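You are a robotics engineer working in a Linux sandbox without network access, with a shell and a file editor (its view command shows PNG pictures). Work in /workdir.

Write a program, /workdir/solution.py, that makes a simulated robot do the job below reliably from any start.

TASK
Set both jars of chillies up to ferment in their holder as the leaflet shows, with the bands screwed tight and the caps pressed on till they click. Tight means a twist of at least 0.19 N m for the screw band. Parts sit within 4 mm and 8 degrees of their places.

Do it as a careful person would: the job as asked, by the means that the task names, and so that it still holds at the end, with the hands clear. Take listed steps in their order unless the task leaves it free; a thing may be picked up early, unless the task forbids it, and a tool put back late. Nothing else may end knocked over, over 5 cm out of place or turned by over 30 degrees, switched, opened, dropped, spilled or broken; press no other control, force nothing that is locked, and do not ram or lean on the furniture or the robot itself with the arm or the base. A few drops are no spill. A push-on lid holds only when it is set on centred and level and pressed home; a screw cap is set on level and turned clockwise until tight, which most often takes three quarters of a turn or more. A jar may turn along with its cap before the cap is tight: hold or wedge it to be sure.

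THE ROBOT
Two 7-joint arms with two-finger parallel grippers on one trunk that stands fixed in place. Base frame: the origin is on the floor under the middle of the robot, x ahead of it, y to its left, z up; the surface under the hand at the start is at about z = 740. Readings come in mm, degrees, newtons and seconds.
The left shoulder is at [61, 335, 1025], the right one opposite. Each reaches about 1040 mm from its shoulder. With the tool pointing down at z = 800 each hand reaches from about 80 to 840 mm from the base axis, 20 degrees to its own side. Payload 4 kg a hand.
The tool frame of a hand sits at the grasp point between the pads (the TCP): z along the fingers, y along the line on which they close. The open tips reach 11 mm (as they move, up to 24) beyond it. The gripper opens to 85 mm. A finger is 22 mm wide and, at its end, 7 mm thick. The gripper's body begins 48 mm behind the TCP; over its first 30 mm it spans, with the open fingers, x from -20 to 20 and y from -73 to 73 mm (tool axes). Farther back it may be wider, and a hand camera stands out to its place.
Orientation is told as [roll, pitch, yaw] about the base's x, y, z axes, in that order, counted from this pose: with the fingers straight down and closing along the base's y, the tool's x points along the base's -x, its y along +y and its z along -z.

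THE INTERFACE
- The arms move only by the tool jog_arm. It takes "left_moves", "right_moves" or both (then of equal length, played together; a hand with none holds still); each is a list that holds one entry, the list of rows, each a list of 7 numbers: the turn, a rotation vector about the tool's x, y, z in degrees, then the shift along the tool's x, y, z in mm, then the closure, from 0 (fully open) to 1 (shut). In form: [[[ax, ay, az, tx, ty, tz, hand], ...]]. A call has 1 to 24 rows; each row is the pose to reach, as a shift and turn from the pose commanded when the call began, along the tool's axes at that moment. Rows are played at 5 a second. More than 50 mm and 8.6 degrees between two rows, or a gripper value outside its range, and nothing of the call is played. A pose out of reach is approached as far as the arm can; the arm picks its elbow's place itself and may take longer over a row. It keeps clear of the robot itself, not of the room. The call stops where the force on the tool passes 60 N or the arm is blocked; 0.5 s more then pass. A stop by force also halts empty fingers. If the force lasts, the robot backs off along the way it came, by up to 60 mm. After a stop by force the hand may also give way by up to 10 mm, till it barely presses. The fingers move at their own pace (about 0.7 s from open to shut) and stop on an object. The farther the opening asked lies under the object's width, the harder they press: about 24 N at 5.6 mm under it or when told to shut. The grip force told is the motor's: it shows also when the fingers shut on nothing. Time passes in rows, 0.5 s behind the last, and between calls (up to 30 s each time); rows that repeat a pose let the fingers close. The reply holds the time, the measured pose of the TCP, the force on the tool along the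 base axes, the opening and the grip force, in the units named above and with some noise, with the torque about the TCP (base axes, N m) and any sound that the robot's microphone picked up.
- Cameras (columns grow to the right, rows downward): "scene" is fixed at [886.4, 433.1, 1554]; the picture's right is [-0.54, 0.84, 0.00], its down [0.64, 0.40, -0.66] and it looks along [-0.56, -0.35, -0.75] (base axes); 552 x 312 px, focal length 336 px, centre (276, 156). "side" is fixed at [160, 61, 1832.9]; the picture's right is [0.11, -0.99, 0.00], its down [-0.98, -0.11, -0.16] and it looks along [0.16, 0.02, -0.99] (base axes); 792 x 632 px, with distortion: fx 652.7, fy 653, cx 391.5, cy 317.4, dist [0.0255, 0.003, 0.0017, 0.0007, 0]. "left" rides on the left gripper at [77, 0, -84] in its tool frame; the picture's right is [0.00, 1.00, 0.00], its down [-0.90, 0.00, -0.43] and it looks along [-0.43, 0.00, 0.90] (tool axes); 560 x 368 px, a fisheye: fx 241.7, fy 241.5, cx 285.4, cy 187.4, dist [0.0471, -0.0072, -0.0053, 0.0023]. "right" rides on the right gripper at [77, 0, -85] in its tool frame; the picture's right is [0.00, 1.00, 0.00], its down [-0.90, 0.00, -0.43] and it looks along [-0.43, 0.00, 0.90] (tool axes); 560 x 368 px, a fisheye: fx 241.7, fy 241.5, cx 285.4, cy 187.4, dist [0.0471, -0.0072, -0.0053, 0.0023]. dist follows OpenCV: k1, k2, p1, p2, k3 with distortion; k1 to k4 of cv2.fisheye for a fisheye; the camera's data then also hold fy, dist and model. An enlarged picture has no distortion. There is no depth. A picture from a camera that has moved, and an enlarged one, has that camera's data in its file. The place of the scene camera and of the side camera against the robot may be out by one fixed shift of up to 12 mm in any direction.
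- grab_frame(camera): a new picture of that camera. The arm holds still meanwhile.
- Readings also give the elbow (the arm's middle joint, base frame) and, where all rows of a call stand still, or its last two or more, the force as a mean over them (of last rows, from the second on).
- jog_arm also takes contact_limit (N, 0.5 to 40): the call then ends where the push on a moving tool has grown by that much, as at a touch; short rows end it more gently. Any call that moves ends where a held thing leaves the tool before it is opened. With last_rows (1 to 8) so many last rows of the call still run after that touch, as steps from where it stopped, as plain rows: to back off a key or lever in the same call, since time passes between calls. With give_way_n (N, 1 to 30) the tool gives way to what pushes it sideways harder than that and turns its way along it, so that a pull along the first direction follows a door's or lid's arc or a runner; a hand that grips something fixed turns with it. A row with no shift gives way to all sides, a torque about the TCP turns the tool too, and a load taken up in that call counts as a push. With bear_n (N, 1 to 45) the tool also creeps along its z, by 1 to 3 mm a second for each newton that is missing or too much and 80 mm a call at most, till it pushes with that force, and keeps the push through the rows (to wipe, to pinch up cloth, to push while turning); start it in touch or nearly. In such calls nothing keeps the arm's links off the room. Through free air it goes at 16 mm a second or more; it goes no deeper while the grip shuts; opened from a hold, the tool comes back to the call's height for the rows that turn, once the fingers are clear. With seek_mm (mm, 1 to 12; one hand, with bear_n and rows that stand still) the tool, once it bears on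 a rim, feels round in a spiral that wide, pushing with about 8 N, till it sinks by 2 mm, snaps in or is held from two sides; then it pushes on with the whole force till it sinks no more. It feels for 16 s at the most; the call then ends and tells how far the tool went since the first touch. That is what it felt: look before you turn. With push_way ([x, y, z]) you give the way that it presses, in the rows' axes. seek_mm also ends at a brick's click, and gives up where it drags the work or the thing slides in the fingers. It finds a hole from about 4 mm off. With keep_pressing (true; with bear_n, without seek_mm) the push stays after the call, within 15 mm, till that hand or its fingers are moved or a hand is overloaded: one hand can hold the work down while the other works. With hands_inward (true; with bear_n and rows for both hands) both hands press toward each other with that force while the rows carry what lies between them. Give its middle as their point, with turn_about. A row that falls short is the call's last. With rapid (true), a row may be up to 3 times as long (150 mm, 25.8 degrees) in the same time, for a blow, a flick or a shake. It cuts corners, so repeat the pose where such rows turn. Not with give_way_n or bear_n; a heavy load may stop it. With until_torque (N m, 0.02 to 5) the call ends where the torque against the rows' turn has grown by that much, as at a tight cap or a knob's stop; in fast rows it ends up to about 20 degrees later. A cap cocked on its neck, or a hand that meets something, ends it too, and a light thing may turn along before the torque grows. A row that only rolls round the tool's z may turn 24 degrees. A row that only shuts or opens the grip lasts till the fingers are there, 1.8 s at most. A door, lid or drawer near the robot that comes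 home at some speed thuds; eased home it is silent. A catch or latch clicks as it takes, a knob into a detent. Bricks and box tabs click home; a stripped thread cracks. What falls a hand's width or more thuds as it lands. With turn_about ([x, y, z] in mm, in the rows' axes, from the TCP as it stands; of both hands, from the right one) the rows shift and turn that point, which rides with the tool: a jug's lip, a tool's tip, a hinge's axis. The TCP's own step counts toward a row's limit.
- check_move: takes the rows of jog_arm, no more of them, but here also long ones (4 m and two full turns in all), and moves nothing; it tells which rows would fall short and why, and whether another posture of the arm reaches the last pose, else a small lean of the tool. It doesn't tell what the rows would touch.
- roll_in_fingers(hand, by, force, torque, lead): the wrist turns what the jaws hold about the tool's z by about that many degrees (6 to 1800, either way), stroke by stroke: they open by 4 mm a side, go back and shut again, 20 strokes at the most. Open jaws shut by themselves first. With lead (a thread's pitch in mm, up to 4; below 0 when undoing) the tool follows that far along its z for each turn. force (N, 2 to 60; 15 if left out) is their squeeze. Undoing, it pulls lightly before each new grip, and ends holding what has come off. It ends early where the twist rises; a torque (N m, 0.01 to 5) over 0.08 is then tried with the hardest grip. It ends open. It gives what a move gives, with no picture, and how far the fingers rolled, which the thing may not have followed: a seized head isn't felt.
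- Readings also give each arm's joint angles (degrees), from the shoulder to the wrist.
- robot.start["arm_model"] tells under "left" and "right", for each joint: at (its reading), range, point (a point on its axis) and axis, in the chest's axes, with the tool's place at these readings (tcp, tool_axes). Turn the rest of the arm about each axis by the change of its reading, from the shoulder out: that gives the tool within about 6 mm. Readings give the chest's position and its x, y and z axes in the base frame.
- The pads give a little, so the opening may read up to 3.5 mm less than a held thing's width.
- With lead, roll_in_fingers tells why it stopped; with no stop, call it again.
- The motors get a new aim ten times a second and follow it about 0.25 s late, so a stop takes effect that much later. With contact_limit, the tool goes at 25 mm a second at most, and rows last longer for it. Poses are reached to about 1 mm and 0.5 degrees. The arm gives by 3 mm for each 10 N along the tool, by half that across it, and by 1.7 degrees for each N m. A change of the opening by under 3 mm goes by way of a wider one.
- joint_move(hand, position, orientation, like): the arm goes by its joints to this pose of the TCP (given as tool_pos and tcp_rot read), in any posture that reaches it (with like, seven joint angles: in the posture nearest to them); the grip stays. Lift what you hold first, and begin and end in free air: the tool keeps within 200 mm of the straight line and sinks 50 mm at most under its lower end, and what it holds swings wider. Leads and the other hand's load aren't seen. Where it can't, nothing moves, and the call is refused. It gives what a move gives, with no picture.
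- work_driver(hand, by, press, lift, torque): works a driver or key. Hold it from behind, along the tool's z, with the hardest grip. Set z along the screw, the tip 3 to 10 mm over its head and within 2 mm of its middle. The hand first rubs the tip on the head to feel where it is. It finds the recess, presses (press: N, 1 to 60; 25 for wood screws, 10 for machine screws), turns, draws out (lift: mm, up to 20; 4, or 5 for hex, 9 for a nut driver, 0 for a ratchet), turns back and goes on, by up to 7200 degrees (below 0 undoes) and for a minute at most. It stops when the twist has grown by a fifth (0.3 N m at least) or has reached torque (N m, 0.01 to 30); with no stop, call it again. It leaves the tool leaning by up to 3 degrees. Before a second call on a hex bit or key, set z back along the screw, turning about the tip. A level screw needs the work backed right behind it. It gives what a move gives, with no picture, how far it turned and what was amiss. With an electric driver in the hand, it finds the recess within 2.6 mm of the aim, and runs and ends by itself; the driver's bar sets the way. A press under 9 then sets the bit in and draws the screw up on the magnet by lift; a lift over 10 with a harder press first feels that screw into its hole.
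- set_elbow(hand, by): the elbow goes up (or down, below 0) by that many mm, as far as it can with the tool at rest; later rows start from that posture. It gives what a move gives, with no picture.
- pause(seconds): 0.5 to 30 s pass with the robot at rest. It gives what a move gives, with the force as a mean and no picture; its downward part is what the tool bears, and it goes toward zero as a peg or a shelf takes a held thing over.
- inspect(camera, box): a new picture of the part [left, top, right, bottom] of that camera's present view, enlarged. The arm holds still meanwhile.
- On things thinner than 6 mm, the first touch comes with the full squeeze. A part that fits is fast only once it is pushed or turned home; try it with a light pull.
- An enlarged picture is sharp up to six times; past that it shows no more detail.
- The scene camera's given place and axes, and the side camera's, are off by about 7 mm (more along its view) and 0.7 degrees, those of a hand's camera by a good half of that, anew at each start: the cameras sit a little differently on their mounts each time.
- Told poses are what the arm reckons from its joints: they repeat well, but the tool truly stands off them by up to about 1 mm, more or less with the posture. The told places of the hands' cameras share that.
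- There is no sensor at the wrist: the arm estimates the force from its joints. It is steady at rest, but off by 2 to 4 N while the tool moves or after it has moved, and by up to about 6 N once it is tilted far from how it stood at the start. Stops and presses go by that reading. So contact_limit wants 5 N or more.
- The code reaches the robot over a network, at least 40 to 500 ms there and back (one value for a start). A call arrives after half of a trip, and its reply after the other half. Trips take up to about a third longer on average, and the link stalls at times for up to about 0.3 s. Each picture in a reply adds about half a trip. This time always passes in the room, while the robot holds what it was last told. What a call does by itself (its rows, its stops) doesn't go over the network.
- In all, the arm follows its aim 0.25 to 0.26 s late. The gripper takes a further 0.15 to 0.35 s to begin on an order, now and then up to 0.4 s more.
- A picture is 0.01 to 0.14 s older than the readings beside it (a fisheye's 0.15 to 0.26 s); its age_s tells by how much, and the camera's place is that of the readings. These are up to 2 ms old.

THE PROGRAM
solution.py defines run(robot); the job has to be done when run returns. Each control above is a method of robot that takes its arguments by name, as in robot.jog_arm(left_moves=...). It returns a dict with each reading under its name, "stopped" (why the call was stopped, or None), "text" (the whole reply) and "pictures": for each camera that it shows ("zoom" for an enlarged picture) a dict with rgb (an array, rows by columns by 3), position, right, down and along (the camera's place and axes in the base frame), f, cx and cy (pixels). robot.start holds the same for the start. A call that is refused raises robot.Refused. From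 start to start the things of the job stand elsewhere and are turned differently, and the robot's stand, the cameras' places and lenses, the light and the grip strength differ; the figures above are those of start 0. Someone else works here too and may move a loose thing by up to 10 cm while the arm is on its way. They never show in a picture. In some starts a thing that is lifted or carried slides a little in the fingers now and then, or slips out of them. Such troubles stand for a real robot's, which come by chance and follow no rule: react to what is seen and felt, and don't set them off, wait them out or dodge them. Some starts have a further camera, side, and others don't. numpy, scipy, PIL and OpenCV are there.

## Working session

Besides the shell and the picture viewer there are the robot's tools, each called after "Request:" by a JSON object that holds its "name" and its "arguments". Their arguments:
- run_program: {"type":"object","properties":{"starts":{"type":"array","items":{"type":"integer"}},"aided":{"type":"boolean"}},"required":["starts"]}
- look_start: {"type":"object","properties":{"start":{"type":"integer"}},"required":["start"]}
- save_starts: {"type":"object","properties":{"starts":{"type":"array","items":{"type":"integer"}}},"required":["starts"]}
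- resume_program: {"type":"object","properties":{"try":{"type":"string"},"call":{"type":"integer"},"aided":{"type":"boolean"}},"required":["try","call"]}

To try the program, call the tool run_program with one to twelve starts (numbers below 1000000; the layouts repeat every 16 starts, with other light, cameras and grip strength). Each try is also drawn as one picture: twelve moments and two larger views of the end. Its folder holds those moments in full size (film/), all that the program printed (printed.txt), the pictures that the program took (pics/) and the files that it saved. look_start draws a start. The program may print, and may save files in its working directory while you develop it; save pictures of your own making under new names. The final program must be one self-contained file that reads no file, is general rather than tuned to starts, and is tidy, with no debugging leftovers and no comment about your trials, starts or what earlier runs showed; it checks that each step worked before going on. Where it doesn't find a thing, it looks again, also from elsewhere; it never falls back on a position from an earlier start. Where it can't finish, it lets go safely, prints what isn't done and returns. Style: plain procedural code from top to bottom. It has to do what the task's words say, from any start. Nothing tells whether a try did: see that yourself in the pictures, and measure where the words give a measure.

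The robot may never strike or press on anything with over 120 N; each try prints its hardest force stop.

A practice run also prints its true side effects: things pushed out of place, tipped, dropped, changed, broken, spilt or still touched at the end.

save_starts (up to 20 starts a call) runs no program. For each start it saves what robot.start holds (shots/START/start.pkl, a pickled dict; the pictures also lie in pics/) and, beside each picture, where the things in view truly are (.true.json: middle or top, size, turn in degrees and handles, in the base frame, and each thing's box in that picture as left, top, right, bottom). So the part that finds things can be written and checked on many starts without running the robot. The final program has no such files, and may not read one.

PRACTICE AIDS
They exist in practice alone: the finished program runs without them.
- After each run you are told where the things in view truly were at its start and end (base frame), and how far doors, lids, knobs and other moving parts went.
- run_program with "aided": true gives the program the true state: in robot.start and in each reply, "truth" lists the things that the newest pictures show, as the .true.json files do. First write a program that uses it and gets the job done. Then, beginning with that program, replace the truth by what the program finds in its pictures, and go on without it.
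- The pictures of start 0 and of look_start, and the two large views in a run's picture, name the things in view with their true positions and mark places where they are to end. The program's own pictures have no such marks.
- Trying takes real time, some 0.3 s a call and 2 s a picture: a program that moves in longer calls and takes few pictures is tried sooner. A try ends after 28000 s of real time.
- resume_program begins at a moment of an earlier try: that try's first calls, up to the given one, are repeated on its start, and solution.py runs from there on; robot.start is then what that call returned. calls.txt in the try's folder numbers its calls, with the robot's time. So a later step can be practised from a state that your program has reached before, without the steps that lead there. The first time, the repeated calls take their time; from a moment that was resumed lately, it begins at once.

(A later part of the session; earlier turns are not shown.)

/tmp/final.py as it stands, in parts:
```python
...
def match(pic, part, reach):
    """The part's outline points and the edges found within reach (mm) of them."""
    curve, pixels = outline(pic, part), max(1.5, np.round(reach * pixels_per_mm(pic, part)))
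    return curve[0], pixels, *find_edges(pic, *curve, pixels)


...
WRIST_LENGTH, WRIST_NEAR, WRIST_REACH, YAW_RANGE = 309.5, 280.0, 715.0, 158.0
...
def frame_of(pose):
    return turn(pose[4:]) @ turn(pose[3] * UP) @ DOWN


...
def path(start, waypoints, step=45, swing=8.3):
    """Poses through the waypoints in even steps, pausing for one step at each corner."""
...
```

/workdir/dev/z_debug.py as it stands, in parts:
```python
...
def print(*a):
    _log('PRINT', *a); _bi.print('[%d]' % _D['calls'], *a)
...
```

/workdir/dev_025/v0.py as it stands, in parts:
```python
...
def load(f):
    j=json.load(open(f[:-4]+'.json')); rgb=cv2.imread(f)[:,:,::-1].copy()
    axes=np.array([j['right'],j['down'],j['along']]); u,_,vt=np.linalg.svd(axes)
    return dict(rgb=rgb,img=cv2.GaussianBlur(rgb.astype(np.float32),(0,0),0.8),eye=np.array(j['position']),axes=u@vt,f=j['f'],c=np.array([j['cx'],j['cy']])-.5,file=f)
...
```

```bash
cd /workdir; cat dev/b_vis.py
```

```text
# ---------------------------------------------------------------- pictures

def remounted(pic, mount):
    """The picture with its camera shifted and turned by the mounting error."""
    return {**pic, 'eye': pic['eye'] + mount[:3] @ pic['axes'], 'axes': turn(mount[3:6]) @ pic['axes']}


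def prepare(raw, white):
    """A white-balanced picture with its pinhole camera."""
    u, _, vt = np.linalg.svd(np.array([raw['right'], raw['down'], raw['along']]))
    image = cv2.GaussianBlur((raw['rgb'] / white).astype(np.float32), (0, 0), .8)
    smooth = cv2.GaussianBlur(image, (0, 0), .8) + .03
    tones = np.log(smooth[..., 0] / smooth[..., 1]), np.log(smooth[..., 2] / smooth[..., 1]), smooth.max(2) - .03
    return dict(image=image, tones=tones, eye=np.array(raw['position'], float), axes=u @ vt, f=raw['f'],
                centre=np.array([raw['cx'], raw['cy']]) - .5, clear=np.ones(image.shape[:2], np.float32), layers={})


def project(pic, points):
    c = (points - pic['eye']) @ pic['axes'].T
    return c[..., :2] / np.maximum(c[..., 2:], 1) * pic['f'] + pic['centre']


def hide(pic, points):
    """Masks what these points cover in the picture."""
    cv2.fillConvexPoly(pic['clear'], cv2.convexHull(project(pic, points).astype(np.int32)), 0)


def sample(image, uv, border=cv2.BORDER_CONSTANT):
    uv = uv.astype(np.float32)
    return cv2.remap(image, uv[..., 0], uv[..., 1], cv2.INTER_LINEAR, borderMode=border)


def unmasked(pic, points):
    return sample(pic['clear'], project(pic, points)[None])[0] > .99


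def layer(pic, name):
    """How much each pixel shows a colour, a thin bright line, or a jar's tint."""
    if name not in pic['layers']:
        red, blue, _ = pic['tones']
        if name == 'ridge':
            size = 2 * int(3 * pic['f'] / (pic['eye'][2] - HOLDER_Z)) + 1
            value = np.minimum(6 * cv2.morphologyEx(pic['image'].min(2), cv2.MORPH_TOPHAT, np.ones((size, size))), 1)
        elif name == 'red tint':
            value = np.clip(red - .3, 0, .5)
        elif name == 'green tint':
            value = np.clip(-red - .5 * np.maximum(blue, -.4) - .15, 0, .4)
        else:
            value = np.all([(t > low) & (t < high) for t, (low, high) in zip(pic['tones'], COLOURS[name])], 0)
        pic['layers'][name] = value.astype(np.float32)
    return pic['layers'][name]


def plan_grid(centre, half, step):
    x, y = np.meshgrid(*[c + np.arange(-h, h + 1, step) for c, h in zip(centre[:2], half)])
    return np.dstack([x, y, np.zeros_like(x)])


def from_above(pic, image, grid, z):
    """The image laid onto the level plane z."""
    return sample(image * pic['clear'], project(pic, grid + z * UP))


def across(pic, points, tangents):
    """Where outline points lie in the picture, with the directions along and across the outline."""
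    uv = project(pic, points)
    along = unit(project(pic, points + .1 * tangents) - uv)
    return uv, along, along[:, ::-1] * [1, -1]


def contrast(difference, sense):
    return np.linalg.norm(difference, axis=2) if sense is None else np.maximum(difference * sense[:, None], 0)


def find_edges(pic, points, tangents, image, sense, reach):
    """The best edge within reach (pixels) of each outline point: place, normal and weight."""
    uv, along, normal = across(pic, points, tangents)
    step = .5 if reach < 6 else 1.0
    s = np.arange(-reach - 1, reach + 1.01, step)
    line = uv[:, None] + s[:, None] * normal[:, None]
    profile = sum(sample(image, line + a * along[:, None], cv2.BORDER_REPLICATE) for a in (-1.5, 0, 1.5)) / 3
    g = 100 * contrast(profile[:, 2:] - profile[:, :-2], sense) / step
    s = s[1:-1]
    peak = g * (g >= np.roll(g, 1, 1)) * (g >= np.roll(g, -1, 1))
    k = 1 + np.argmax((np.sqrt(peak) * np.exp(-.7 * (s / reach) ** 2))[:, 1:-1], axis=1)
    i = np.arange(len(k))
    before, crest, after = g[i, k - 1], g[i, k], g[i, k + 1]
    shift = s[k] + step * np.clip(.5 * (before - after) / np.minimum(before - 2 * crest + after, -1e-6), -1, 1)
    weight = np.clip((peak[i, k] - 1) / 4, 0, 1) * unmasked(pic, points)
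    return uv + shift[:, None] * normal, normal, weight


# ---------------------------------------------------------------- fitting the parts

def in_sight(shape, points, eye):
    """Which points of a part its own body does not hide; all in the part's frame."""
    ray = points[:, None] + unit(eye - points)[:, None] * np.r_[np.arange(.8, 6, .6), np.arange(6, 70, 2)][:, None]
    r, z = np.hypot(ray[..., 0], ray[..., 1]), ray[..., 2]
    hidden = [((r > r0 + .1 * np.sign(r0 - .01)) & (r < r1 - .1) & (z > z0 + .1) & (z < z1 - .1)).any(1)
              for r0, r1, z0, z1 in shape['solids']]
    return ~np.any(hidden, 0)


def outline(pic, part):
    """The part's visible edges (points, tangents), the image that shows them, and their sense in it."""
    shape, frame = shape_of(part), turn(lean_to(part['axis']))
    eye = (pic['eye'] - part['pos']) @ frame
    curves = [circle(r, z, max(16, int(2.4 * r))) for r, z in shape['rings']]
    aside = np.hypot(*eye[:2])
    for r, z0, z1 in shape['walls']:
        if aside > 1.05 * r:
            z = np.linspace(z0, z1, int((z1 - z0) / 2.6) + 2)[1:-1, None]
            for side in (-1, 1):
                way = bearing(eye) + side * np.degrees(np.arccos(r / aside))
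                curves.append((r * heading(way) + z * UP, UP + 0 * z))
    points, tangents = np.vstack([c[0] for c in curves]), np.vstack([c[1] for c in curves])
    keep, image, sense = in_sight(shape, points, eye), pic['image'], None
    if 'tint' in shape:
        # A jar shows its label from the front, and its chillies in full colour only through the mouth.
        r_chillies, r_mouth = (np.hypot(*(eye + (points - eye) * ((z - eye[2]) / (points[:, 2:] - eye[2])))[:, :2].T)
                               for z in (70, 100))
        facing = (unit(points[:, :2]) * unit(eye - points)[:, :2]).sum(1) > .06
        keep &= np.where(points[:, 2] < 50, facing, (r_chillies < 25.6) & (r_mouth < 21.6))
        image, sense = layer(pic, shape['tint']), np.repeat(shape['colour_inside'], [len(c[0]) for c in curves])[keep]
    return points[keep] @ frame.T + part['pos'], tangents[keep] @ frame.T, image, sense


def pixels_per_mm(pic, part):
    return pic['f'] / np.linalg.norm(pic['eye'] - middle(part))


def match(pic, part, reach):
    """The part's outline points and the edges found within reach (mm) of them."""
    curve, pixels = outline(pic, part), max(1.5, np.round(reach * pixels_per_mm(pic, part)))
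    return curve[0], pixels, *find_edges(pic, *curve, pixels)


def slide(pic, part, reach):
    """The part shifted on the level, by up to reach, to where its outline meets the most contrast."""
    points, tangents, image, sense = outline(pic, part)
    shifts = plan_grid((0, 0), (reach, reach), 1.5).reshape(-1, 3)
    uv = project(pic, points[:, None] + shifts)
    step = across(pic, points, tangents)[2][:, None] * 1.2 * pixels_per_mm(pic, part)
    ahead, behind = (sample(image, uv + side * step, cv2.BORDER_REPLICATE) for side in (1, -1))
    votes = contrast(ahead - behind, sense)
    return dict(part, pos=part['pos'] + shifts[np.argmax((np.minimum(votes, .15) * sample(pic['clear'], uv)).sum(0))])


def rate(pic, part):
    """How well the picture shows the part's edges, and its colours, at this pose; each from 0 to 1."""
    shape, frame = shape_of(part), turn(lean_to(part['axis']))
    points, reach, edges, _, weight = match(pic, part, .5)
    uv, shown = project(pic, points), unmasked(pic, points)
    if shown.mean() < .4:
        return 0.0, 0.0
    on_edge = np.sqrt(weight) * (np.linalg.norm(edges - uv, axis=1) < .75 * reach)
    colours = []
    for colour, r, z in shape['skin']:
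        ring = circle(r, z, 32)[0]
        points = ring @ frame.T + part['pos']
        keep = in_sight(shape, ring, (pic['eye'] - part['pos']) @ frame) & unmasked(pic, points)
        if keep.sum() > 4:
            colours.append(sample(layer(pic, colour), project(pic, points[keep])[None]).mean())
    return on_edge[shown].mean(), min(1, 1.25 * np.mean(colours or [0]))


def fit(pics, part, reach=3.0, slack=(30, 10, 20)):
    """Moves a part onto its edges in the pictures; slack is how far it may go sideways, up and in tilt."""
    first, part = part, dict(part)
    stiffness = np.square(3 / np.array([slack[0], slack[0], slack[1]] + [np.radians(slack[2])] * 3))
    for near in [r for r in (8, 5.5, 4, 3, 2, 1.3, .8, .5, .4) if r <= reach]:
        rows, gaps, weights, scales = [], [], [], []
        for pic in pics:
            points, pixels, edges, normal, weight = match(pic, part, near)
            c = (points - pic['eye']) @ pic['axes'].T
            pull = np.c_[normal, -(normal * c[:, :2]).sum(1) / c[:, 2]] * (pic['f'] / c[:, 2:]) @ pic['axes']
            rows.append(np.c_[pull, np.cross(points - part['pos'], pull)])
            gaps.append(((edges - project(pic, points)) * normal).sum(1))
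            weights.append(weight)
            scales.append(np.full(len(weight), max(.7, pixels / 3)))
        rows, gaps, weights, scales = (np.concatenate(a) for a in (rows, gaps, weights, scales))
        strayed = np.r_[part['pos'] - first['pos'], np.cross(first['axis'], part['axis'])]
        x = np.zeros(6)
        for _ in range(5):
            w = weights / (1 + ((rows @ x - gaps) / scales) ** 2) / scales ** 2
            weighted = rows.T * w
            x = np.linalg.solve(weighted @ rows + np.diag(stiffness), weighted @ gaps - stiffness * strayed)
        part.update(pos=part['pos'] + x[:3], axis=turn(np.degrees(x[3:])) @ part['axis'])
    edges, colours = np.mean([rate(pic, part) for pic in pics], 0)
    return dict(part, edges=edges, colours=colours, score=edges * (.5 + .5 * colours))


def peaks(response, grid, allowed):
    """The places of the grid, best first, where the response is higher than all around."""
    crest = allowed & (response == cv2.dilate(response, np.ones((15, 15))))
    return grid[crest][np.argsort(-response[crest])]


def face_spots(pic, face, grid, allowed):
    """Places, best first, where the picture shows this face of a part."""
    colour, r0, r1, z = face
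    step = grid[0, 1, 0] - grid[0, 0, 0]
    r = np.hypot(*np.mgrid[-20:21, -20:21]) * step
    inside, around = (r >= r0) & (r <= r1), (r > r1 + 3) & (r < r1 + 8) | (r < r0 - 3)
    plane = from_above(pic, layer(pic, colour), grid, BOARD_Z - 3 + z)
    response = cv2.filter2D(plane, -1, inside / inside.sum() - around / around.sum())
    return peaks(response, grid, allowed & (response > .2))[:10] + (BOARD_Z - 3 + z) * UP


def ground(board, points):
    """The height of the board or the table under these points."""
    return np.where((points[..., :2] @ board[:, :2].T < board[:, 2]).all(-1), BOARD_Z, TABLE_Z)


def hover_gap(board, part):
    """How far the part floats above the ground; negative if it sinks in."""
    points = surface(part)
    return (points[:, 2] - ground(board - [0, 0, 3], points)).min()


def settled(board, part, eye):
    """The part moved along the line of sight until it rests on the ground."""
    ray = middle(part) - eye
    return dict(part, pos=part['pos'] - ray * hover_gap(board, part) / ray[2])


def resting_poses(board, kind, spot, lying):
    """The ways a part seen at this spot may rest: upright, tipped off the edge of the board, or lying."""
    if lying and kind in OVERTURNED:
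        axes = [turn(OVERTURNED[kind]['tilt'] * heading(way)) @ UP for way in range(0, 360, 30)]
        return [dict(kind=kind, pos=spot - 5 * axis, axis=axis, overturned=True) for axis in axes]
    axes = [heading(way) for way in range(0, 360, 30)] if lying else [UP]
    if kind == 'bell':
        axes += [heading(way) for way in range(0, 180, 30)]
    elif kind != 'cup':
        outside = board[:, :2] @ spot[:2] - board[:, 2]
        ways = [np.r_[edge[:2], 0] for edge, d in zip(board, outside) if -15 < d < radius(kind) + 15]
        ways += [unit(sum(ways))] if len(ways) > 1 else []
        tilts = (11, 17) if 'jar' in kind else (13, 21, 29)
        axes += [unit(UP + way * np.tan(np.radians(t))) for way in ways for t in tilts]
    return [dict(kind=kind, pos=spot - axis * (SHAPES[kind]['spot'][3] if axis[2] else height(kind) / 2), axis=axis)
            for axis in axes]


def fit_on_ground(pic, world, guess):
    """The fit of a part that rests on the ground near the guess; it counts less if it floats, and not in the holder."""
    board, tipped = world['board'], tilt(guess) > 4
    part = settled(board, slide(pic, settled(board, guess, pic['eye']), 12), pic['eye'])
    part = fit([pic], part, 3, (30, 3, 8 if tipped else 3))
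    part['score'] -= min(.15, .025 * max(0, abs(hover_gap(board, part)) - 2)) + .03 * tipped
    part['score'] *= off_holder(world['holder'], surface(part), -7).all()
    return part


def best_of(parts):
    return max(parts, key=lambda part: part['score'])


def open_ground(world, grid):
    """Where loose parts can be: on or beside the board, but not on the holder or the leaflet."""
    board, leaflet = world['board'], world['leaflet']
    allowed = ((grid[..., :2] @ board[:, :2].T - board[:, 2]).max(-1) < 150) & off_holder(world['holder'], grid, 0)
    if leaflet:
        depth, across_it = grid @ heading(leaflet['way']), grid @ heading(leaflet['way'] + 90)
        allowed &= (depth < leaflet['foot']) | (across_it < leaflet['ends'][0]) | (across_it > leaflet['ends'][1])
    return allowed


def detect(pic, world, kind, grid, lying=False):
    """Whatever looks like a part of this kind on the ground, either standing or lying."""
    face = ('pale', 0, 13, 16) if lying else SHAPES[kind]['spot']
    return [best_of([fit_on_ground(pic, world, guess) for guess in resting_poses(world['board'], kind, spot, lying)])
            for spot in face_spots(pic, face, grid, open_ground(world, grid))]


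def distance(a, b):
    return np.linalg.norm((middle(a) - middle(b))[:2])


def overlap(a, b):
    return distance(a, b) < max(.7 * (radius(a['kind']) + radius(b['kind'])), 21)


def beside(points, part, margin):
    """Which points lie, seen from above, at least this far from the part."""
    return cKDTree(surface(part)[:, :2]).query(points[..., :2], distance_upper_bound=margin)[0] > margin


# ---------------------------------------------------------------- holder, board and leaflet

def disc(size):
    return cv2.getStructuringElement(cv2.MORPH_ELLIPSE, (size, size))


def regions(mask, grid):
    """The contours (x, y) of a mask's regions, largest first."""
    contours = cv2.findContours(mask.astype(np.uint8), cv2.RETR_EXTERNAL, cv2.CHAIN_APPROX_NONE)[0]
    return [grid[c[:, 0, 1], c[:, 0, 0], :2].astype(np.float32) for c in sorted(contours, key=cv2.contourArea)[::-1]]


def on_holder(holder, points):
    """Points given from the middle of the holder's top, in the base frame."""
    return np.asarray(points, float) @ turn(holder[2] * UP).T + [holder[0], holder[1], HOLDER_Z]


def off_holder(holder, points, margin):
    local = (points - on_holder(holder, [0, 0, 0])) @ turn(holder[2] * UP)
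    return (np.abs(local[..., :2]) - HOLDER_HALF).max(-1) > margin


def fit_holder(pics, holder, reach, mount_free=False):
    """Fits the holder to edges within reach (pixels), and if asked the camera's mounting error too.

    Returns that error, the holder's (x, y, yaw), and the share of its visible outline that lies on edges.
    """
    along, curves = np.linspace(-.93, .93, 30)[:, None], []
    for side in (-1, 1):
        rim, tangents = circle(POCKET_RADIUS, 0, 48)
        curves.append((rim + [0, side * POCKET_OFFSET, 0], tangents))
        for out, way, (a, b) in ((0, 90, HOLDER_HALF), (90, 0, HOLDER_HALF[::-1])):
            curves.append((side * a * heading(out) + along * b * heading(way), heading(way) + 0 * along))
    points, tangents = np.vstack([c[0] for c in curves]), np.vstack([c[1] for c in curves])
    stiffness = np.r_[2, 2, 2, 20, 20, 20] * (1 if mount_free else 1e3)
    x = np.r_[np.zeros(6), holder]
    for near in [r for r in (24, 16, 10, 6, 3, 2) if r <= reach]:
        found = [find_edges(remounted(pic, x), on_holder(x[6:], points), tangents @ turn(x[8] * UP).T,
                            pic['image'], None, near) for pic in pics]

        def gaps(x):
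            return np.concatenate([((project(remounted(pic, x), on_holder(x[6:], points)) - edges) * normal).sum(1)
                                   for pic, (edges, normal, _) in zip(pics, found)])

        def cost(x):
            r = weights * gaps(x) / scale
            return np.r_[np.sign(r) * scale * np.sqrt(np.log1p(r * r)), x[:6] * stiffness]

        weights, scale = np.concatenate([f[2] for f in found]), max(1, near / 3)
        x = least_squares(cost, x).x
    shown = np.concatenate([unmasked(remounted(pic, x), on_holder(x[6:], points)) for pic in pics])
    return x[:6], x[6:], np.mean((np.abs(gaps(x)) < 1.5) & (weights > .3)) / max(shown.mean(), .3)


def seek_holder(pic):
    """The (x, y, yaw) of the holder, a white block of known size, wherever it is in the picture; None if nowhere."""
    grid, window = plan_grid(pic['eye'], (450, 450), 3), plan_grid((0, 0), (129, 129), 3)
    plane, shown = (from_above(pic, image, grid, HOLDER_Z) for image in (pic['image'].min(2), 1.0))
    plane += (1 - shown) * plane.sum() / shown.sum()
    fits = []
    for yaw in range(-45, 46, 5):
        inside, near = (~off_holder([0, 0, yaw], window, margin) for margin in (0, 12))
        response = cv2.filter2D(plane, -1, inside / inside.sum() - (near & ~inside) / (near & ~inside).sum())
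        fits += [fit_holder([pic], [x, y, yaw], 24) for x, y, _ in peaks(response, grid, True)[:3]]
    _, holder, quality = max(fits, key=lambda found: found[2])
    return holder if quality > .7 else None


def shared_view(pics, colour, grid):
    """Where every picture that covers a place of the board's level shows this colour."""
    seen = np.array([from_above(pic, 1.0, grid, BOARD_Z - 1) > .99 for pic in pics])
    shows = np.array([from_above(pic, layer(pic, colour), grid, BOARD_Z - 1) > .5 for pic in pics])
    return seen.any(0) & (shows | ~seen).all(0), (shows & seen).any(0)


def find_board(pics, grid):
    """The blue board's four edges, each as its outward normal (x, y) and its offset."""
    blue = cv2.morphologyEx(np.uint8(shared_view(pics, 'blue', grid)[1]), cv2.MORPH_OPEN, disc(7))
    contour = regions(cv2.morphologyEx(blue, cv2.MORPH_CLOSE, disc(7)), grid)[0]
    corners, edges = cv2.boxPoints(cv2.minAreaRect(contour)), []
    for a, b in zip(corners, np.roll(corners, 1, 0)):
        normal = unit((a + b) / 2 - corners.mean(0))
        dx, dy, x, y = cv2.fitLine(contour[(a - contour) @ normal < 15], cv2.DIST_L1, 0, .01, .01)[:, 0]
        normal = np.array([dy, -dx]) * np.sign(np.dot([dy, -dx], normal))
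        edges.append([*normal, normal @ [x, y] + 1])
    return np.array(edges, float)


def find_leaflet(pics, grid, holder):
    """The standing leaflet's foot: the way it faces from the holder, its offset that way, and its two ends."""
    pale = shared_view(pics, 'pale', grid)[0] & (grid[..., 0] > holder[0] + HOLDER_HALF[0] + 20)
    pale = cv2.morphologyEx(cv2.morphologyEx(np.uint8(pale), cv2.MORPH_OPEN, disc(5)), cv2.MORPH_CLOSE, disc(9))
    sheets = [contour for contour in regions(pale, grid) if cv2.contourArea(contour) > 8000]
    if not sheets:
        return None
    contour = min(sheets, key=lambda c: np.linalg.norm(c - holder[:2], axis=1).min())
    depths = {way: contour @ heading(way)[:2] for way in range(-45, 46)}
    lines = [(way, depths[way].min() + d) for way in depths for d in range(2, 60, 2)]
    way, foot = max(lines, key=lambda line: (np.abs(depths[line[0]] - line[1]) < 3).sum())
    along = contour[np.abs(depths[way] - foot) < 6] @ heading(way + 90)[:2]
    return dict(way=way, foot=foot - 2, ends=(along.min() - 15, along.max() + 15))


def find_fixtures(pics, grid, world):
    """Points (x, y, z, wanted clearance) on the low white things around, and on the leaflet."""
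    front, leaflet = world['board'][np.argmin(world['board'][:, 0])], world['leaflet']
    pale = shared_view(pics, 'pale', grid)[0] & open_ground(world, grid) & off_holder(world['holder'], grid, 14)
    pale &= grid[..., :2] @ front[:2] < front[2]
    for part in world['loose']:
        pale &= beside(grid, part, 12)
    pale = cv2.morphologyEx(np.uint8(pale), cv2.MORPH_OPEN, disc(5))
    fixtures = [with_margin(grid[::2, ::2][pale[::2, ::2] > 0] + (BOARD_Z + 17) * UP, 5)]
    if leaflet:
        s, z = (a.reshape(-1, 1) for a in np.mgrid[leaflet['ends'][0]:leaflet['ends'][1] + 5:10, 0:271:10])
        wall = s * heading(leaflet['way'] + 90) + (leaflet['foot'] + .33 * z) * heading(leaflet['way'])
        fixtures.append(with_margin(wall + (TABLE_Z + z) * UP, 16))
    return np.vstack(fixtures)


def with_margin(points, margin):
    return np.c_[points, np.full(len(points), margin)]


def red_side(pic, holder):
    """From -1 to 1: whether the labels on the holder's front put the red jar on the right or the left."""
    y, z = np.meshgrid(np.arange(35, 76, 2), np.arange(-20, -9, 2))
    votes = 0
    for side in (-1, 1):
        uv = project(pic, on_holder(holder, np.dstack([0 * y - HOLDER_HALF[0], side * y, z])))
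        votes += side * (sample(layer(pic, 'red'), uv) - sample(layer(pic, 'green'), uv)).mean() / 2
    return votes
```

```bash
cd /workdir; cat dev/z_debug.py; cat dev/L.sh dev/rp.py dev/endoff.py dev/tight.py dev/wd.py dev/ed.py
```

```text
# ======== development wrappers
import pickle as _pk, time as _tm, json as _js, builtins as _bi, traceback as _tb
np.set_printoptions(precision=1, suppress=True, linewidth=220)
_D = dict(calls=0, t=0, truth=[], npic=0, world=None, arms=None)
def _log(*a):
    with open('log.txt', 'a') as f: f.write('%4d %6.1f ' % (_D['calls'], _D['t']) + ' '.join(map(str, a)) + '\n')
def print(*a):
    _log('PRINT', *a); _bi.print('[%d]' % _D['calls'], *a)
class _Rob:
    def __init__(s, r): s.r = r; s.start = r.start; s.Refused = r.Refused
    def __getattr__(s, n):
        def f(**k):
            _D['calls'] += 1
            try: r = getattr(s.r, n)(**k)
            except s.r.Refused as e: _log('REFUSED', n, e); raise
            _D['t'] = r.get('time', _D['t']) or _D['t']; _D['last'] = r
            if r.get('truth'): T = r['truth']; _D['truth'] = T['things'] if isinstance(T, dict) else T
            if n == 'inspect': _D['npic'] += 1
            if n == 'check_move' and 'every row is in reach' not in r['text']: _log('  CHECK', r['text'][:330].replace('\n', ' | '))
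            return r
        return f
def _kind(n): return n[:-11] + ' jar' if n.endswith('jar') else n.split()[-1]
def _desc(p):
    s = '%s %s tilt %.1f score %.2f' % (p['kind'], p['pos'], tilt(p), p.get('score', -1))
    T = [t for t in _D['truth'] if _kind(t['name']) == p['kind']]
    if T:
        t = min(T, key=lambda t: np.linalg.norm(middle(p) - t['centre'])); s += ' | err %s tilt %s yaw %s' % (middle(p) - t['centre'], t.get('tilt'), t.get('yaw'))
    return s
def _wrap(name, after=None, before=None):
    f = globals()[name]
    def g(*a, **k):
        if before: before(*a, **k)
        t0 = _tm.process_time(); r = f(*a, **k)
        if after: after(r, _tm.process_time() - t0, *a, **k)
        return r
    globals()[name] = g
def _mv(r, dt, arm, *w, **k):
    s = arm['side']; h = [l for l in r['text'].split('\n') if 'heard' in l or 'seek' in l or 'short' in l]
    _log('   mv', s[0], arm['pose'][:6], 'e', (arm['pose'] - w[-1])[:3] if w else '', 'F', r[s + '_contact_force'], 'Tz', r[s + '_wrist_torque'][2], 'w', arm['width'],
         {a: b for a, b in k.items() if a not in ('step', 'hold', 'swing', 'push_way')} or '', (r['stopped'] or '')[:70], h or '')
    with open('joints.txt', 'a') as f: f.write('%d %s %s %s %s %s\n' % (_D['calls'], s, np.round(arm['pose'][:6]).astype(int).tolist(), np.round(r[s + '_joint angles']).astype(int).tolist(), np.round(r[s + '_elbow']).astype(int).tolist(), _tb.extract_stack()[-3].name))
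_wrap('move', _mv)
def _snap(r, dt, arm, *a):
    r['n'] = _D['npic']
    with open('snaps.pkl', 'ab') as f: _pk.dump(dict(n=_D['npic'], call=_D['calls'], arm={k: v for k, v in arm.items() if k not in ('robot', 'camera')}, args=a, truth=_D['truth'], by=_tb.extract_stack()[-3].name,
                                                     world=_D['world'] and {k: v for k, v in _D['world'].items() if k != 'fixtures'}), f)
_wrap('snapshot', _snap)
_wrap('seek_holder', lambda r, dt, *a: _log('  SEEK', r, 'cpu %.1f' % dt))
_wrap('fit_holder', lambda r, dt, *a, **k: (a[2] < 24 or k) and _log('  holder', np.round(r[0], 2).tolist(), np.round(r[1], 2).tolist(), 'q %.2f cpu %.1f' % (r[2], dt)))
_wrap('red_side', lambda r, dt, *a: _log('  labels %.2f' % r))
def _lr(r, dt, arm, world, point, half):
    _log('  loose', len(world['loose']), 'of', sum(still_loose(world).values()), 'cpu %.1f' % dt)
def _setw(arm, world, *a): _D['world'] = world
_wrap('look_round', _lr, _setw)
_wrap('measure', lambda r, dt, arm, world, g: _log('  MEAS %s %.2f tilt %.0f ->' % (g['kind'], g['score'], tilt(g)), 'e %.2f c %.2f' % (r[1]['edges'], r[1]['colours']), _desc(r[1])))
def _gb(world, dt, arms):
    for p in world['loose']: _log('     ', _desc(p))
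    _log('     leaflet', world['leaflet'])
    if _ONLY_SURVEY: raise SystemExit
_wrap('get_bearings', _gb)
_wrap('spot_by_pocket', lambda r, dt, arm, world, stack: _log('  SPOT', r - pocket(world, stack), 'cpu %.1f' % dt))
_wrap('draw_to_middle', None, lambda arm, w, m: _log('  CENTRE', m['pos'] - w['pos']))
_wrap('plan_grasp', lambda r, dt, arm, world, part: _log('  grasp', r and (r[0], r[1]), 'cpu %.1f' % dt))
_wrap('look_closely', lambda r, dt, *a: _log('  CLOSE', _desc(r[1]), 'cpu %.1f' % dt))
_wrap('closed_end', lambda r, dt, *a: _log('  closed end', r))
_wrap('measure_held', lambda r, dt, arm: _log('  HELD', _desc(carried(arm)), 'tool', arm['held']['pos'], np.degrees(arm['held']['axis'][:2])), lambda arm: _log('  prior', arm['held']['pos'], np.degrees(arm['held']['axis'][:2])))
_wrap('sight_target', lambda r, dt, arm, world, stack: _log('  TARGET', r, 'pocket', pocket(world, stack)[:2]))
_wrap('lower', lambda r, dt, arm, level: _log('  LOWER above %.1f' % (carried(arm)['pos'][2] - level), 'foot', carried(arm)['pos'] - [0, 0, 762]))
_wrap('look_at_placed', lambda r, dt, arm, world, part: _log('  PLACED', _desc(r), 'shift', r['pos'] - part['pos']))
def _yaws(arm, band):
    if _D['truth'] and _SPY:
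        _real_snapshot(arm, middle(band), 70); _log('  YAWS', [(_kind(t['name']), t['yaw']) for t in _D['truth'] if np.hypot(*(t['centre'] - band['pos'])[:2]) < 10 and _kind(t['name']) in ('band', 'red jar', 'green jar')])
_real_snapshot = snapshot
def _rl(r, dt, arm, by, **k):
    if 'bear_n' in k and _D['truth'] and _SPY:
        p = arm['pose'][:3] - 20 * UP
        _real_snapshot(arm, p, 90); y = {_kind(t['name'])[-3:]: t['yaw'] for t in _D['truth'] if np.hypot(*(t['centre'] - p)[:2]) < 20}
        _log('  ROLL', k['bear_n'], y.get('jar'), y.get('and'), 'rel', (y.get('and', 0) - y.get('jar', 0)) % 360, 'Tz', r[arm['side'] + '_wrist_torque'][2], r['stopped'] or '')
_wrap('roll', _rl)
_wrap('tighten', lambda r, dt, arm, band: (_log('  TIGHT', r), _yaws(arm, band)), _yaws)
def _save(arms, world, stack, kind):
    _log('=====', stack['jar'], kind)
    _pk.dump(([{k: v for k, v in a.items() if k != 'robot'} for a in arms], world), open('state_%d.pkl' % _D['calls'], 'wb'))
_wrap('add_part', None, _save)
def _topple(arms, world, part):
    global grasp_options, measure_held
    real, kind = (grasp_options, measure_held), part['kind']
    def opts(arm, part):
        w, level = SHAPES[kind]['grip']
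        for spin in range(0, 360, 15):
            for P in (-40, 40):
                frame = turn(lean_to(part['axis'])) @ turn(spin * UP) @ DOWN @ turn([0, P, 0])
                pos = part['pos'] + 19.5 * part['axis'] - (fingertip(w) - 2) * frame[:, 2]
                pose = pose_from(pos, frame, easy_yaw(arm, pos))
                if frame[2, 0] < 0 and abs(pose[3] - easy_yaw(arm, pos)) < 120: yield .002 * abs(pose[3] - arm['goal'][3]), pose
    grasp_options, measure_held = opts, lambda arm: None
    arm = ranked_arms(arms, part, part['pos'])[0]
    try:
        make_way(arms, arm); take(arm, world, part)
        held = arm['held']; axis = np.array([-np.sign(held['axis'][0]) * np.sin(np.radians(70)), 0, -np.cos(np.radians(70))])
        arm['held'] = dict(held, axis=axis, pos=held['pos'] + 7 * held['axis'] - 24 * axis)
        set_down(arm, world, part['pos']); _log('TOPPLED', kind)
    except Mishap as e: _log('TOPPLE FAILED', e); recover(arm, world)
    grasp_options, measure_held = real
def _maybe_topple(arms, world, stack, kind):
    if kind in _TOPPLE:
        _TOPPLE.remove(kind)
        for part in of_kind(world['loose'], kind): _topple(arms, world, part)
    if kind == 'band' and _STOP: raise SystemExit
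_wrap('add_part', None, _maybe_topple)
_TOPPLE, _STOP = [], False
_run = run
def run(robot):
    robot = _Rob(robot)
    try:
        if _RESUME:
            arms, world = _pk.load(open(_RESUME[0], 'rb')); _D['world'] = world
            for a in arms: a['robot'] = robot; a.setdefault('adrift', True); a.setdefault('clicked', False); a.setdefault('grasp', a['pose']); a.setdefault('joints', [0] * 7)
            for a in arms:
                if len(_RESUME) > 2: note(a, robot.start, _RESUME[2].get(a['side'], a['pose'][3])); a['goal'] = a['pose']; a['parked'] = False
            world.setdefault('failed', []); [(s.setdefault('undone', []), s.setdefault('clicked', False)) for s in world['stacks']]
            for side, kind in _RESUME[1]:
                stack = [s for s in world['stacks'] if s['jar'][0] == side][0]
                arm = add_part(arms, world, stack, kind)
                if kind == 'band': close_band(arm, world, stack)
        else: _run(robot)
    except SystemExit: pass
    except Exception: print(_tb.format_exc())
_RESUME = _ONLY_SURVEY = _SPY = None
#!/bin/bash
# L.sh run from to [width]
awk -v a=$2 -v b=$3 '$1>=a && $1<=b' /workdir/runs/$1/log.txt | grep -v "  prior\|^.\{12\}      [a-z]\|  holder" | sed 's/  */ /g; s/np.float64//g; s/array//g; s/stopped in row/STOP/; s/contact_limit/cl/' | cut -c1-${4:-165}
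# offline replay of snapshots
import sys,pickle,json,glob,time,os
import numpy as np, cv2
np.set_printoptions(precision=2,suppress=True,linewidth=200)
exec(''.join(open('/workdir/dev/'+f).read() for f in ('a_head.py','b_vis.py','c_arm.py','d_task.py')))
sys.path.insert(0,'/workdir/dev'); from mont import mont
def raw(f):
    j=json.load(open(f[:-4]+'.json')); j['rgb']=cv2.imread(f)[:,:,::-1].copy(); return j
_S={}
def snaps(d):
    d=d if '/' in d else '/workdir/runs/'+d
    if d not in _S:
        L=[]
        with open(d+'/snaps.pkl','rb') as f:
            while 1:
                try: L.append(pickle.load(f))
                except EOFError: break
        F=sorted(glob.glob(d+'/pics/*zoom.png'), key=lambda f:int(os.path.basename(f).split('_')[0]))
        for s in L: s['file']=F[s['n']-1]; s['run']=os.path.basename(d)
        _S[d]=L
    return _S[d]
def at(d,call): return [s for s in snaps(d) if s['call']==call][0]
class Fake:
    def __init__(s,r): s.r=r
    def inspect(s,**k): return {'pictures':{'zoom':s.r}}
def getpic(s):
    r=raw(s['file']); arm=dict(s['arm'],robot=Fake(r),camera=dict(cx=280,cy=180,f=240,rgb=np.zeros((368,560,3))))
    p=snapshot(arm,*s['args'][:2]); p['rgb']=r['rgb']; return p
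def kindof(n): return n[:-11]+' jar' if n.endswith('jar') else n.split()[-1]
def truths(s,kind=None): return [dict(t,kind=kindof(t['name'])) for t in s['truth'] if kindof(t['name']) in SHAPES and kind in (None,kindof(t['name']))]
def tpart(t): return dict(kind=t['kind'],pos=np.array(t['centre'])-height(t['kind'])/2*UP,axis=UP)
def draw(pic,part,im=None,col=(0,255,0),rad=12):
    im=pic['rgb'].copy() if im is None else im
    for u in project(pic,match(pic,part,1)[0]): cv2.circle(im,tuple((u*16).round().astype(int)),rad,col,-1,cv2.LINE_AA,4)
    return im
def state(d,call): return pickle.load(open('/workdir/runs/%s/state_%d.pkl'%(d,call),'rb'))
def show(items,out='/tmp/m.png',cols=4,size=320):
    S=[at(d,c) for d,c in items]; mont([s['file'] for s in S],out,cols,size,['%s %d %s'%(s['run'],s['call'],s['by']) for s in S])
import sys
exec(open('/workdir/dev/rp.py').read())
for d in sorted(glob.glob('/workdir/runs/%s_*'%sys.argv[1])):
    S=snaps(d); H=None; rows={}
    for s in S:
        for t in s['truth']:
            if t['name']=='jar holder': H=t
        if H is None: continue
        h=[H['centre'][0],H['centre'][1],H['yaw']+90]
        for t in truths(s):
            for side in (-1,1):
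                p=on_holder(h,[0,55*side,0]); o=np.array(t['centre'][:2])-p[:2]
                if np.hypot(*o)<12 and abs(t['centre'][2]-(762+SHAPES[t['kind']]['seat']+height(t['kind'])/2))<7: rows[(side,t['kind'].split()[-1])]=(o,t.get('tilt'))
    for side in (-1,1):
        print(os.path.basename(d)[4:],side,' '.join('%s %.1f/%s'%(k[:3],np.hypot(*rows[(side,k)][0]),rows[(side,k)][1]) for k in ['jar']+ON_EACH_JAR if (side,k) in rows))
import re,glob,os,sys
for d in sorted(glob.glob('/workdir/runs/%s_*'%sys.argv[1])):
    prev=None; seq=[]; lastcall=None; out=[]
    for l in open(d+'/log.txt'):
        m=re.match(r'\s*(\d+)\s+\S+\s+mv (\w) \[([^\]]*)\]',l)
        if m:
            if m[1]==lastcall: continue
            lastcall=m[1]
            yaw=float(m[3].split()[3])
            if 'until_torque' in l:
                seq.append('%s%s:%d%s'%(m[2],re.search(r"'bear_n': (\d+)",l)[1],prev-yaw,'*' if 'torque grew' in l else ('L' if 'left the' in l or "'rough'" in l else '')))
            prev=yaw
        if 'TIGHT' in l: out.append(' '.join(seq)+' '+l.split()[-1]); seq=[]
    print(os.path.basename(d)[4:],' | '.join(out))
import sys
exec(open('/workdir/dev/rp.py').read())
for d in sorted(glob.glob('/workdir/runs/%s*'%sys.argv[1])):
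    S=snaps(d); steps=[(int(l.split()[0]),l.split()[3][0]+l.split()[-1]) for l in open(d+'/log.txt') if '=====' in l]
    for jar in ('red jar','green jar'):
        out=[];last=None
        for s in S:
            T=truths(s); J=[t for t in T if t['kind']==jar]
            if not J: continue
            J=J[0]; B=[t for t in T if t['kind']==(sys.argv[2] if len(sys.argv)>2 else 'weight') and np.hypot(*(np.array(t['centre'])-J['centre'])[:2])<8 and t['centre'][2]<(912 if len(sys.argv)>2 else 847)]
            if B:
                o=np.array(B[0]['centre'][:2])
                if last is None or np.abs(o-last).max()>1.1: out.append('%d(%s):%s'%(s['call'],[n for c,n in steps if c<s['call']][-1],(o-J['centre'][:2]).astype(int).tolist())); last=o
        if len(out)>1: print(os.path.basename(d)[4:],jar[0],' '.join(out))
def sub(f,a,b):
    s=open(f).read(); assert s.count(a)==1,(f,a,s.count(a)); open(f,'w').write(s.replace(a,b))
def between(f,a,b,new):
    s=open(f).read(); i=s.index(a); j=s.index(b,i); open(f,'w').write(s[:i]+new+s[j:])
V='/workdir/dev/b_vis.py'; A='/workdir/dev/c_arm.py'; T='/workdir/dev/d_task.py'; H='/workdir/dev/a_head.py'; Z='/workdir/dev/z_debug.py'
```

```bash
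cd /workdir; ls runs/*/joints.txt | wc -l; head -3 runs/029_start144/joints.txt; cat > /tmp/el.py <<'E'
exec(open('/workdir/dev/rp.py').read())
import re,ast
rows=[]
for f in sorted(glob.glob('/workdir/runs/*/joints.txt')):
    d=os.path.dirname(f)
    try:
        st=sorted(glob.glob(d+'/state_*.pkl'))[0]; arms,world=pickle.load(open(st,'rb'))
    except Exception as e: continue
    for l in open(f):
        m=re.match(r'(\d+) (\w+) (\[.*?\]) (\[.*?\]) (\[.*?\]) (\w+)',l)
        if not m: continue
        p=np.r_[ast.literal_eval(m[3]),0]; j=ast.literal_eval(m[4]); e=ast.literal_eval(m[5])
        w=p[:3]-WRIST_LENGTH*frame_of(p)[:,2]
        s=1 if m[2]=='left' else -1
        rows.append((os.path.basename(d),int(m[1]),s,p,j,e,w,world['holder'],m[6]))
print(len(rows))
pickle.dump(rows,open('/tmp/el.pkl','wb'))
for s in (1,-1):
    R=[r for r in rows if r[2]==s]
    R.sort(key=lambda r:-s*(r[5][1]-r[7][1]))
    seen={}
    for r in R:
        if seen.get(r[0],0)>=1: continue
        seen[r[0]]=seen.get(r[0],0)+1
        print(r[0],r[1],'elbow',r[5],'rel',int(s*(r[5][1]-r[7][1])),'wrist',r[6].astype(int),'pose',r[3][:6].astype(int),r[4],r[8],'holder',r[7].astype(int))
        if len(seen)>=12: break
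E
python3 /tmp/el.py
```

```text
33
1 left [430, 320, 1080, -302, 0, 0] [121, -32, 85, 93, 32, 90, 86] [181, 512, 1384] park
3 left [430, 468, 1081, -182, 0, 0] [-24, 12, -4, 87, 1, 81, 22] [135, 369, 1437] park
4 right [430, -321, 1080, -58, 0, 0] [10, 8, 10, 92, -2, 81, 123] [120, -325, 1441] park
8130
027_start167 128 elbow [121, 533, 1388] rel 573 wrist [ 430  469 1391] pose [ 430  469 1082 -280    0    0] [-70, 31, -82, 85, 31, 90, 90] park holder [519 -40   0]
029_start149 151 elbow [145, 733, 1109] rel 573 wrist [ 435  676 1004] pose [ 622  481  854 -230  -44  -42] [-77, 79, -69, 91, 10, 34, 88] recover holder [569 159   0]
029_start167 165 elbow [403, 532, 1162] rel 572 wrist [ 599  343 1009] pose [ 405  153  862 -284  -43   44] [-29, 72, -56, 85, 2, 78, 86] recover holder [519 -40   0]
029_start144 158 elbow [313, 619, 1197] rel 558 wrist [ 572  510 1053] pose [ 522  262  876 -226  -54   11] [-48, 66, -56, 85, -2, 66, 54] recover holder [468  60   0]
022_start138 393 elbow [385, 548, 1179] rel 538 wrist [524 387 944] pose [ 521   78  945 -271  -90    1] [-33, 69, -42, 100, -59, 60, 149] lower holder [518   9  -1]
022_start130 118 elbow [319, 586, 1235] rel 525 wrist [ 590  547 1078] pose [ 548  457  785 -242  -17    8] [-44, 61, -43, 77, 24, 66, 64] take holder [520  60   0]
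024_start144 1 elbow [128, 556, 1373] rel 495 wrist [ 430  470 1389] pose [ 430  470 1080 -280    0    0] [104, -35, 88, 88, 35, 92, 85] park holder [470  60   0]
024_start140 133 elbow [355, 492, 1278] rel 481 wrist [ 613  498 1103] pose [ 576  413  808 -242  -16    7] [-28, 53, -21, 75, 3, 65, 74] take holder [570  10   0]
022_start140 129 elbow [365, 478, 1274] rel 467 wrist [ 614  491 1080] pose [ 572  406  786 -242  -16    8] [-25, 54, -16, 77, -1, 62, 77] take holder [570  10   0]
024_start129 426 elbow [116, 447, 1425] rel 437 wrist [ 430  470 1389] pose [ 430  470 1080 -280    0    0] [-61, 19, -55, 86, 15, 83, 106] park holder [521   9   0]
027_start163 207 elbow [251, 571, 1312] rel 411 wrist [ 472  524 1095] pose [ 472  524  786 -180    0    0] [-50, 47, -40, 103, 41, 46, -11] take holder [520 159   0]
029_start163 156 elbow [375, 569, 1168] rel 408 wrist [ 661  567 1044] pose [ 612  378  805 -105  -38   10] [-36, 71, -40, 56, 3, 81, -62] take holder [520 160   0]
029_start167 410 elbow [252, -696, 1102] rel 655 wrist [ 440 -577  882] pose [ 557 -311  776 -114   64  -28] [-61, 80, -44, 100, -37, 39, 142] lower holder [519 -40   0]
024_start142 3 elbow [117, -441, 1427] rel 551 wrist [ 430 -471 1389] pose [ 430 -471 1080  -80    0    0] [-59, 18, -52, 86, 14, 83, 107] park holder [569 110   0]
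022_start131 2 elbow [133, -380, 1436] rel 539 wrist [ 430 -469 1389] pose [ 430 -469 1080  -80    0    0] [-31, 12, -13, 87, 3, 82, 118] park holder [519 159   0]
029_start149 121 elbow [450, -369, 1177] rel 528 wrist [ 753 -376 1093] pose [ 654 -203  857 -240   35   20] [-5, 69, -4, 37, -30, 98, -55] travel holder [569 159   0]
024_start113 196 elbow [117, -518, 1397] rel 528 wrist [ 429 -469 1390] pose [ 429 -469 1081  -80    0    0] [-70, 29, -78, 86, 28, 88, 92] park holder [519  10   0]
029_start163 150 elbow [137, -365, 1437] rel 525 wrist [ 430 -469 1389] pose [ 430 -469 1080 -178    0    0] [-21, 12, 0, 87, 0, 81, 23] park holder [520 160   0]
027_start163 1 elbow [139, -358, 1437] rel 517 wrist [ 430 -469 1389] pose [ 430 -469 1080  -80    0    0] [-16, 11, 6, 87, -1, 81, 122] park holder [520 159   0]
024_start143 1 elbow [130, -389, 1436] rel 500 wrist [ 430 -470 1389] pose [ 430 -470 1080  -80    0    0] [-36, 13, -20, 87, 4, 81, 116] park holder [569 111   0]
022_start133 3 elbow [149, -337, 1436] rel 496 wrist [ 430 -469 1389] pose [ 430 -469 1080  -80    0    0] [0, 12, 26, 88, -5, 82, 126] park holder [569 159   0]
022_start141 1 elbow [149, -338, 1436] rel 496 wrist [ 430 -471 1389] pose [ 430 -471 1080  -80    0    0] [-1, 12, 26, 88, -5, 82, 126] park holder [520 158   0]
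022_start137 1 elbow [119, -431, 1429] rel 492 wrist [ 429 -471 1389] pose [ 429 -471 1080  -80    0    0] [-56, 17, -47, 86, 12, 82, 108] park holder [520  61   0]
022_start139 1 elbow [121, -426, 1430] rel 485 wrist [ 429 -471 1389] pose [ 429 -471 1080  -80    0    0] [-54, 16, -44, 86, 11, 82, 110] park holder [569  59   0]
```

```bash
cd /workdir; grep -n "PRINT\|=====\|TOPPLE" runs/029_start*/log.txt | cut -c1-220
```

```text
runs/029_start144/log.txt:78:  77  131.1 ===== green jar green jar
runs/029_start144/log.txt:109: 103  180.8 ===== red jar red jar
runs/029_start144/log.txt:155: 144  243.1 TOPPLED weight
runs/029_start144/log.txt:166: 157  262.6 TOPPLE FAILED the left arm stopped in row 19 (left hand): the arm was blocked (upper arm on something outside); the commanded pose is now the measured one
runs/029_start144/log.txt:168: 160  268.1 PRINT While getting clear: the left arm stopped in row 4 (left hand): the arm was blocked (upper arm on something outside); the commanded pose is now the measured one
runs/029_start144/log.txt:173: 164  278.3 ===== red jar weight
runs/029_start144/log.txt:212: 197  317.1 ===== green jar weight
runs/029_start144/log.txt:265: 247  385.5 TOPPLED lid
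runs/029_start144/log.txt:282: 266  415.0 TOPPLE FAILED the left arm stopped in row 20 (left hand): the arm was blocked (upper arm on something outside); the commanded pose is now the measured one
runs/029_start144/log.txt:284: 269  419.3 PRINT While getting clear: the left arm stopped in row 8 (left hand): the arm was blocked (upper arm on something outside); the commanded pose is now the measured one
runs/029_start144/log.txt:289: 274  431.1 ===== green jar lid
runs/029_start144/log.txt:297: 281  439.6 PRINT green jar: the lid is not where it was
runs/029_start144/log.txt:318: 300  471.3 PRINT green jar: the lid had fallen over and is stood up on the board
runs/029_start144/log.txt:343: 321  497.1 ===== red jar lid
runs/029_start149/log.txt:76:  75  117.1 ===== green jar green jar
runs/029_start149/log.txt:102:  96  156.0 ===== red jar red jar
runs/029_start149/log.txt:146: 135  213.6 TOPPLED weight
runs/029_start149/log.txt:159: 150  241.8 TOPPLE FAILED the left arm stopped in row 18 (left hand): the arm was blocked; the commanded pose is now the measured one
runs/029_start149/log.txt:161: 153  244.7 PRINT While getting clear: the left arm stopped in row 4 (left hand): the arm was blocked; the commanded pose is now the measured one
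runs/029_start149/log.txt:162: 155  246.5 PRINT While getting clear: the left arm stopped in row 2 (left hand): the arm was blocked; the commanded pose is now the measured one
runs/029_start149/log.txt:163: 155  246.5 PRINT Not done: the jars are not set up: the left arm stopped in row 2 (left hand): the arm was blocked; the commanded pose is now the measured one
runs/029_start163/log.txt:77:  76  119.7 ===== green jar green jar
runs/029_start163/log.txt:103:  97  153.9 ===== red jar red jar
runs/029_start163/log.txt:156: 147  225.2 TOPPLED weight
runs/029_start163/log.txt:169: 162  254.2 TOPPLE FAILED the left arm stopped in row 23 (left hand): the arm was blocked (upper arm on something outside); the commanded pose is now the measured one
runs/029_start163/log.txt:170: 163  255.0 PRINT While getting clear: the left arm stopped in row 2 (left hand): the arm was blocked (upper arm on something outside); the commanded pose is now the measured one
runs/029_start163/log.txt:171: 165  256.8 PRINT While getting clear: the left arm stopped in row 2 (left hand): the arm was blocked (upper arm on something outside); the commanded pose is now the measured one
runs/029_start163/log.txt:172: 165  256.8 PRINT Not done: the jars are not set up: the left arm stopped in row 2 (left hand): the arm was blocked (upper arm on something outside); the commanded pose is now the measured o
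runs/029_start167/log.txt:76:  75  120.9 ===== green jar green jar
runs/029_start167/log.txt:106: 100  161.9 ===== red jar red jar
runs/029_start167/log.txt:154: 147  242.0 TOPPLED weight
runs/029_start167/log.txt:168: 164  273.9 TOPPLE FAILED the left arm stopped in row 20 (left hand): the arm was blocked (upper arm on something outside); the commanded pose is now the measured one
runs/029_start167/log.txt:170: 167  276.4 PRINT While getting clear: the left arm stopped in row 2 (left hand): the arm was blocked (upper arm on something outside); the commanded pose is now the measured one
runs/029_start167/log.txt:175: 171  287.6 ===== red jar weight
runs/029_start167/log.txt:204: 195  315.6 ===== green jar weight
runs/029_start167/log.txt:240: 226  360.4 PRINT green jar: the weight sits askew
runs/029_start167/log.txt:255: 239  374.9 PRINT green jar: the fingers met something beside the weight
runs/029_start167/log.txt:269: 253  397.8 PRINT green jar: the fingers did not close on the weight
runs/029_start167/log.txt:292: 273  420.9 PRINT green jar: the fingers did not close on the weight
runs/029_start167/log.txt:311: 290  446.1 PRINT green jar: the fingers did not close on the weight
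runs/029_start167/log.txt:333: 310  471.7 PRINT green jar: the fingers did not close on the weight
runs/029_start167/log.txt:347: 323  490.7 PRINT green jar: the fingers did not close on the weight
runs/029_start167/log.txt:364: 338  507.2 PRINT green jar: the fingers did not close on the weight
runs/029_start167/log.txt:378: 351  526.5 PRINT green jar: the fingers did not close on the weight
runs/029_start167/log.txt:390: 362  540.2 PRINT green jar: the fingers did not close on the weight
runs/029_start167/log.txt:409: 380  571.9 PRINT green jar: the fingers did not close on the weight
runs/029_start167/log.txt:421: 391  585.9 PRINT green jar: the fingers did not close on the weight
runs/029_start167/log.txt:443: 412  618.5 TOPPLED lid
runs/029_start167/log.txt:465: 434  650.6 TOPPLED lid
runs/029_start167/log.txt:466: 434  650.6 ===== red jar lid
runs/029_start167/log.txt:475: 442  660.2 PRINT red jar: the fingers met something beside the lid
```

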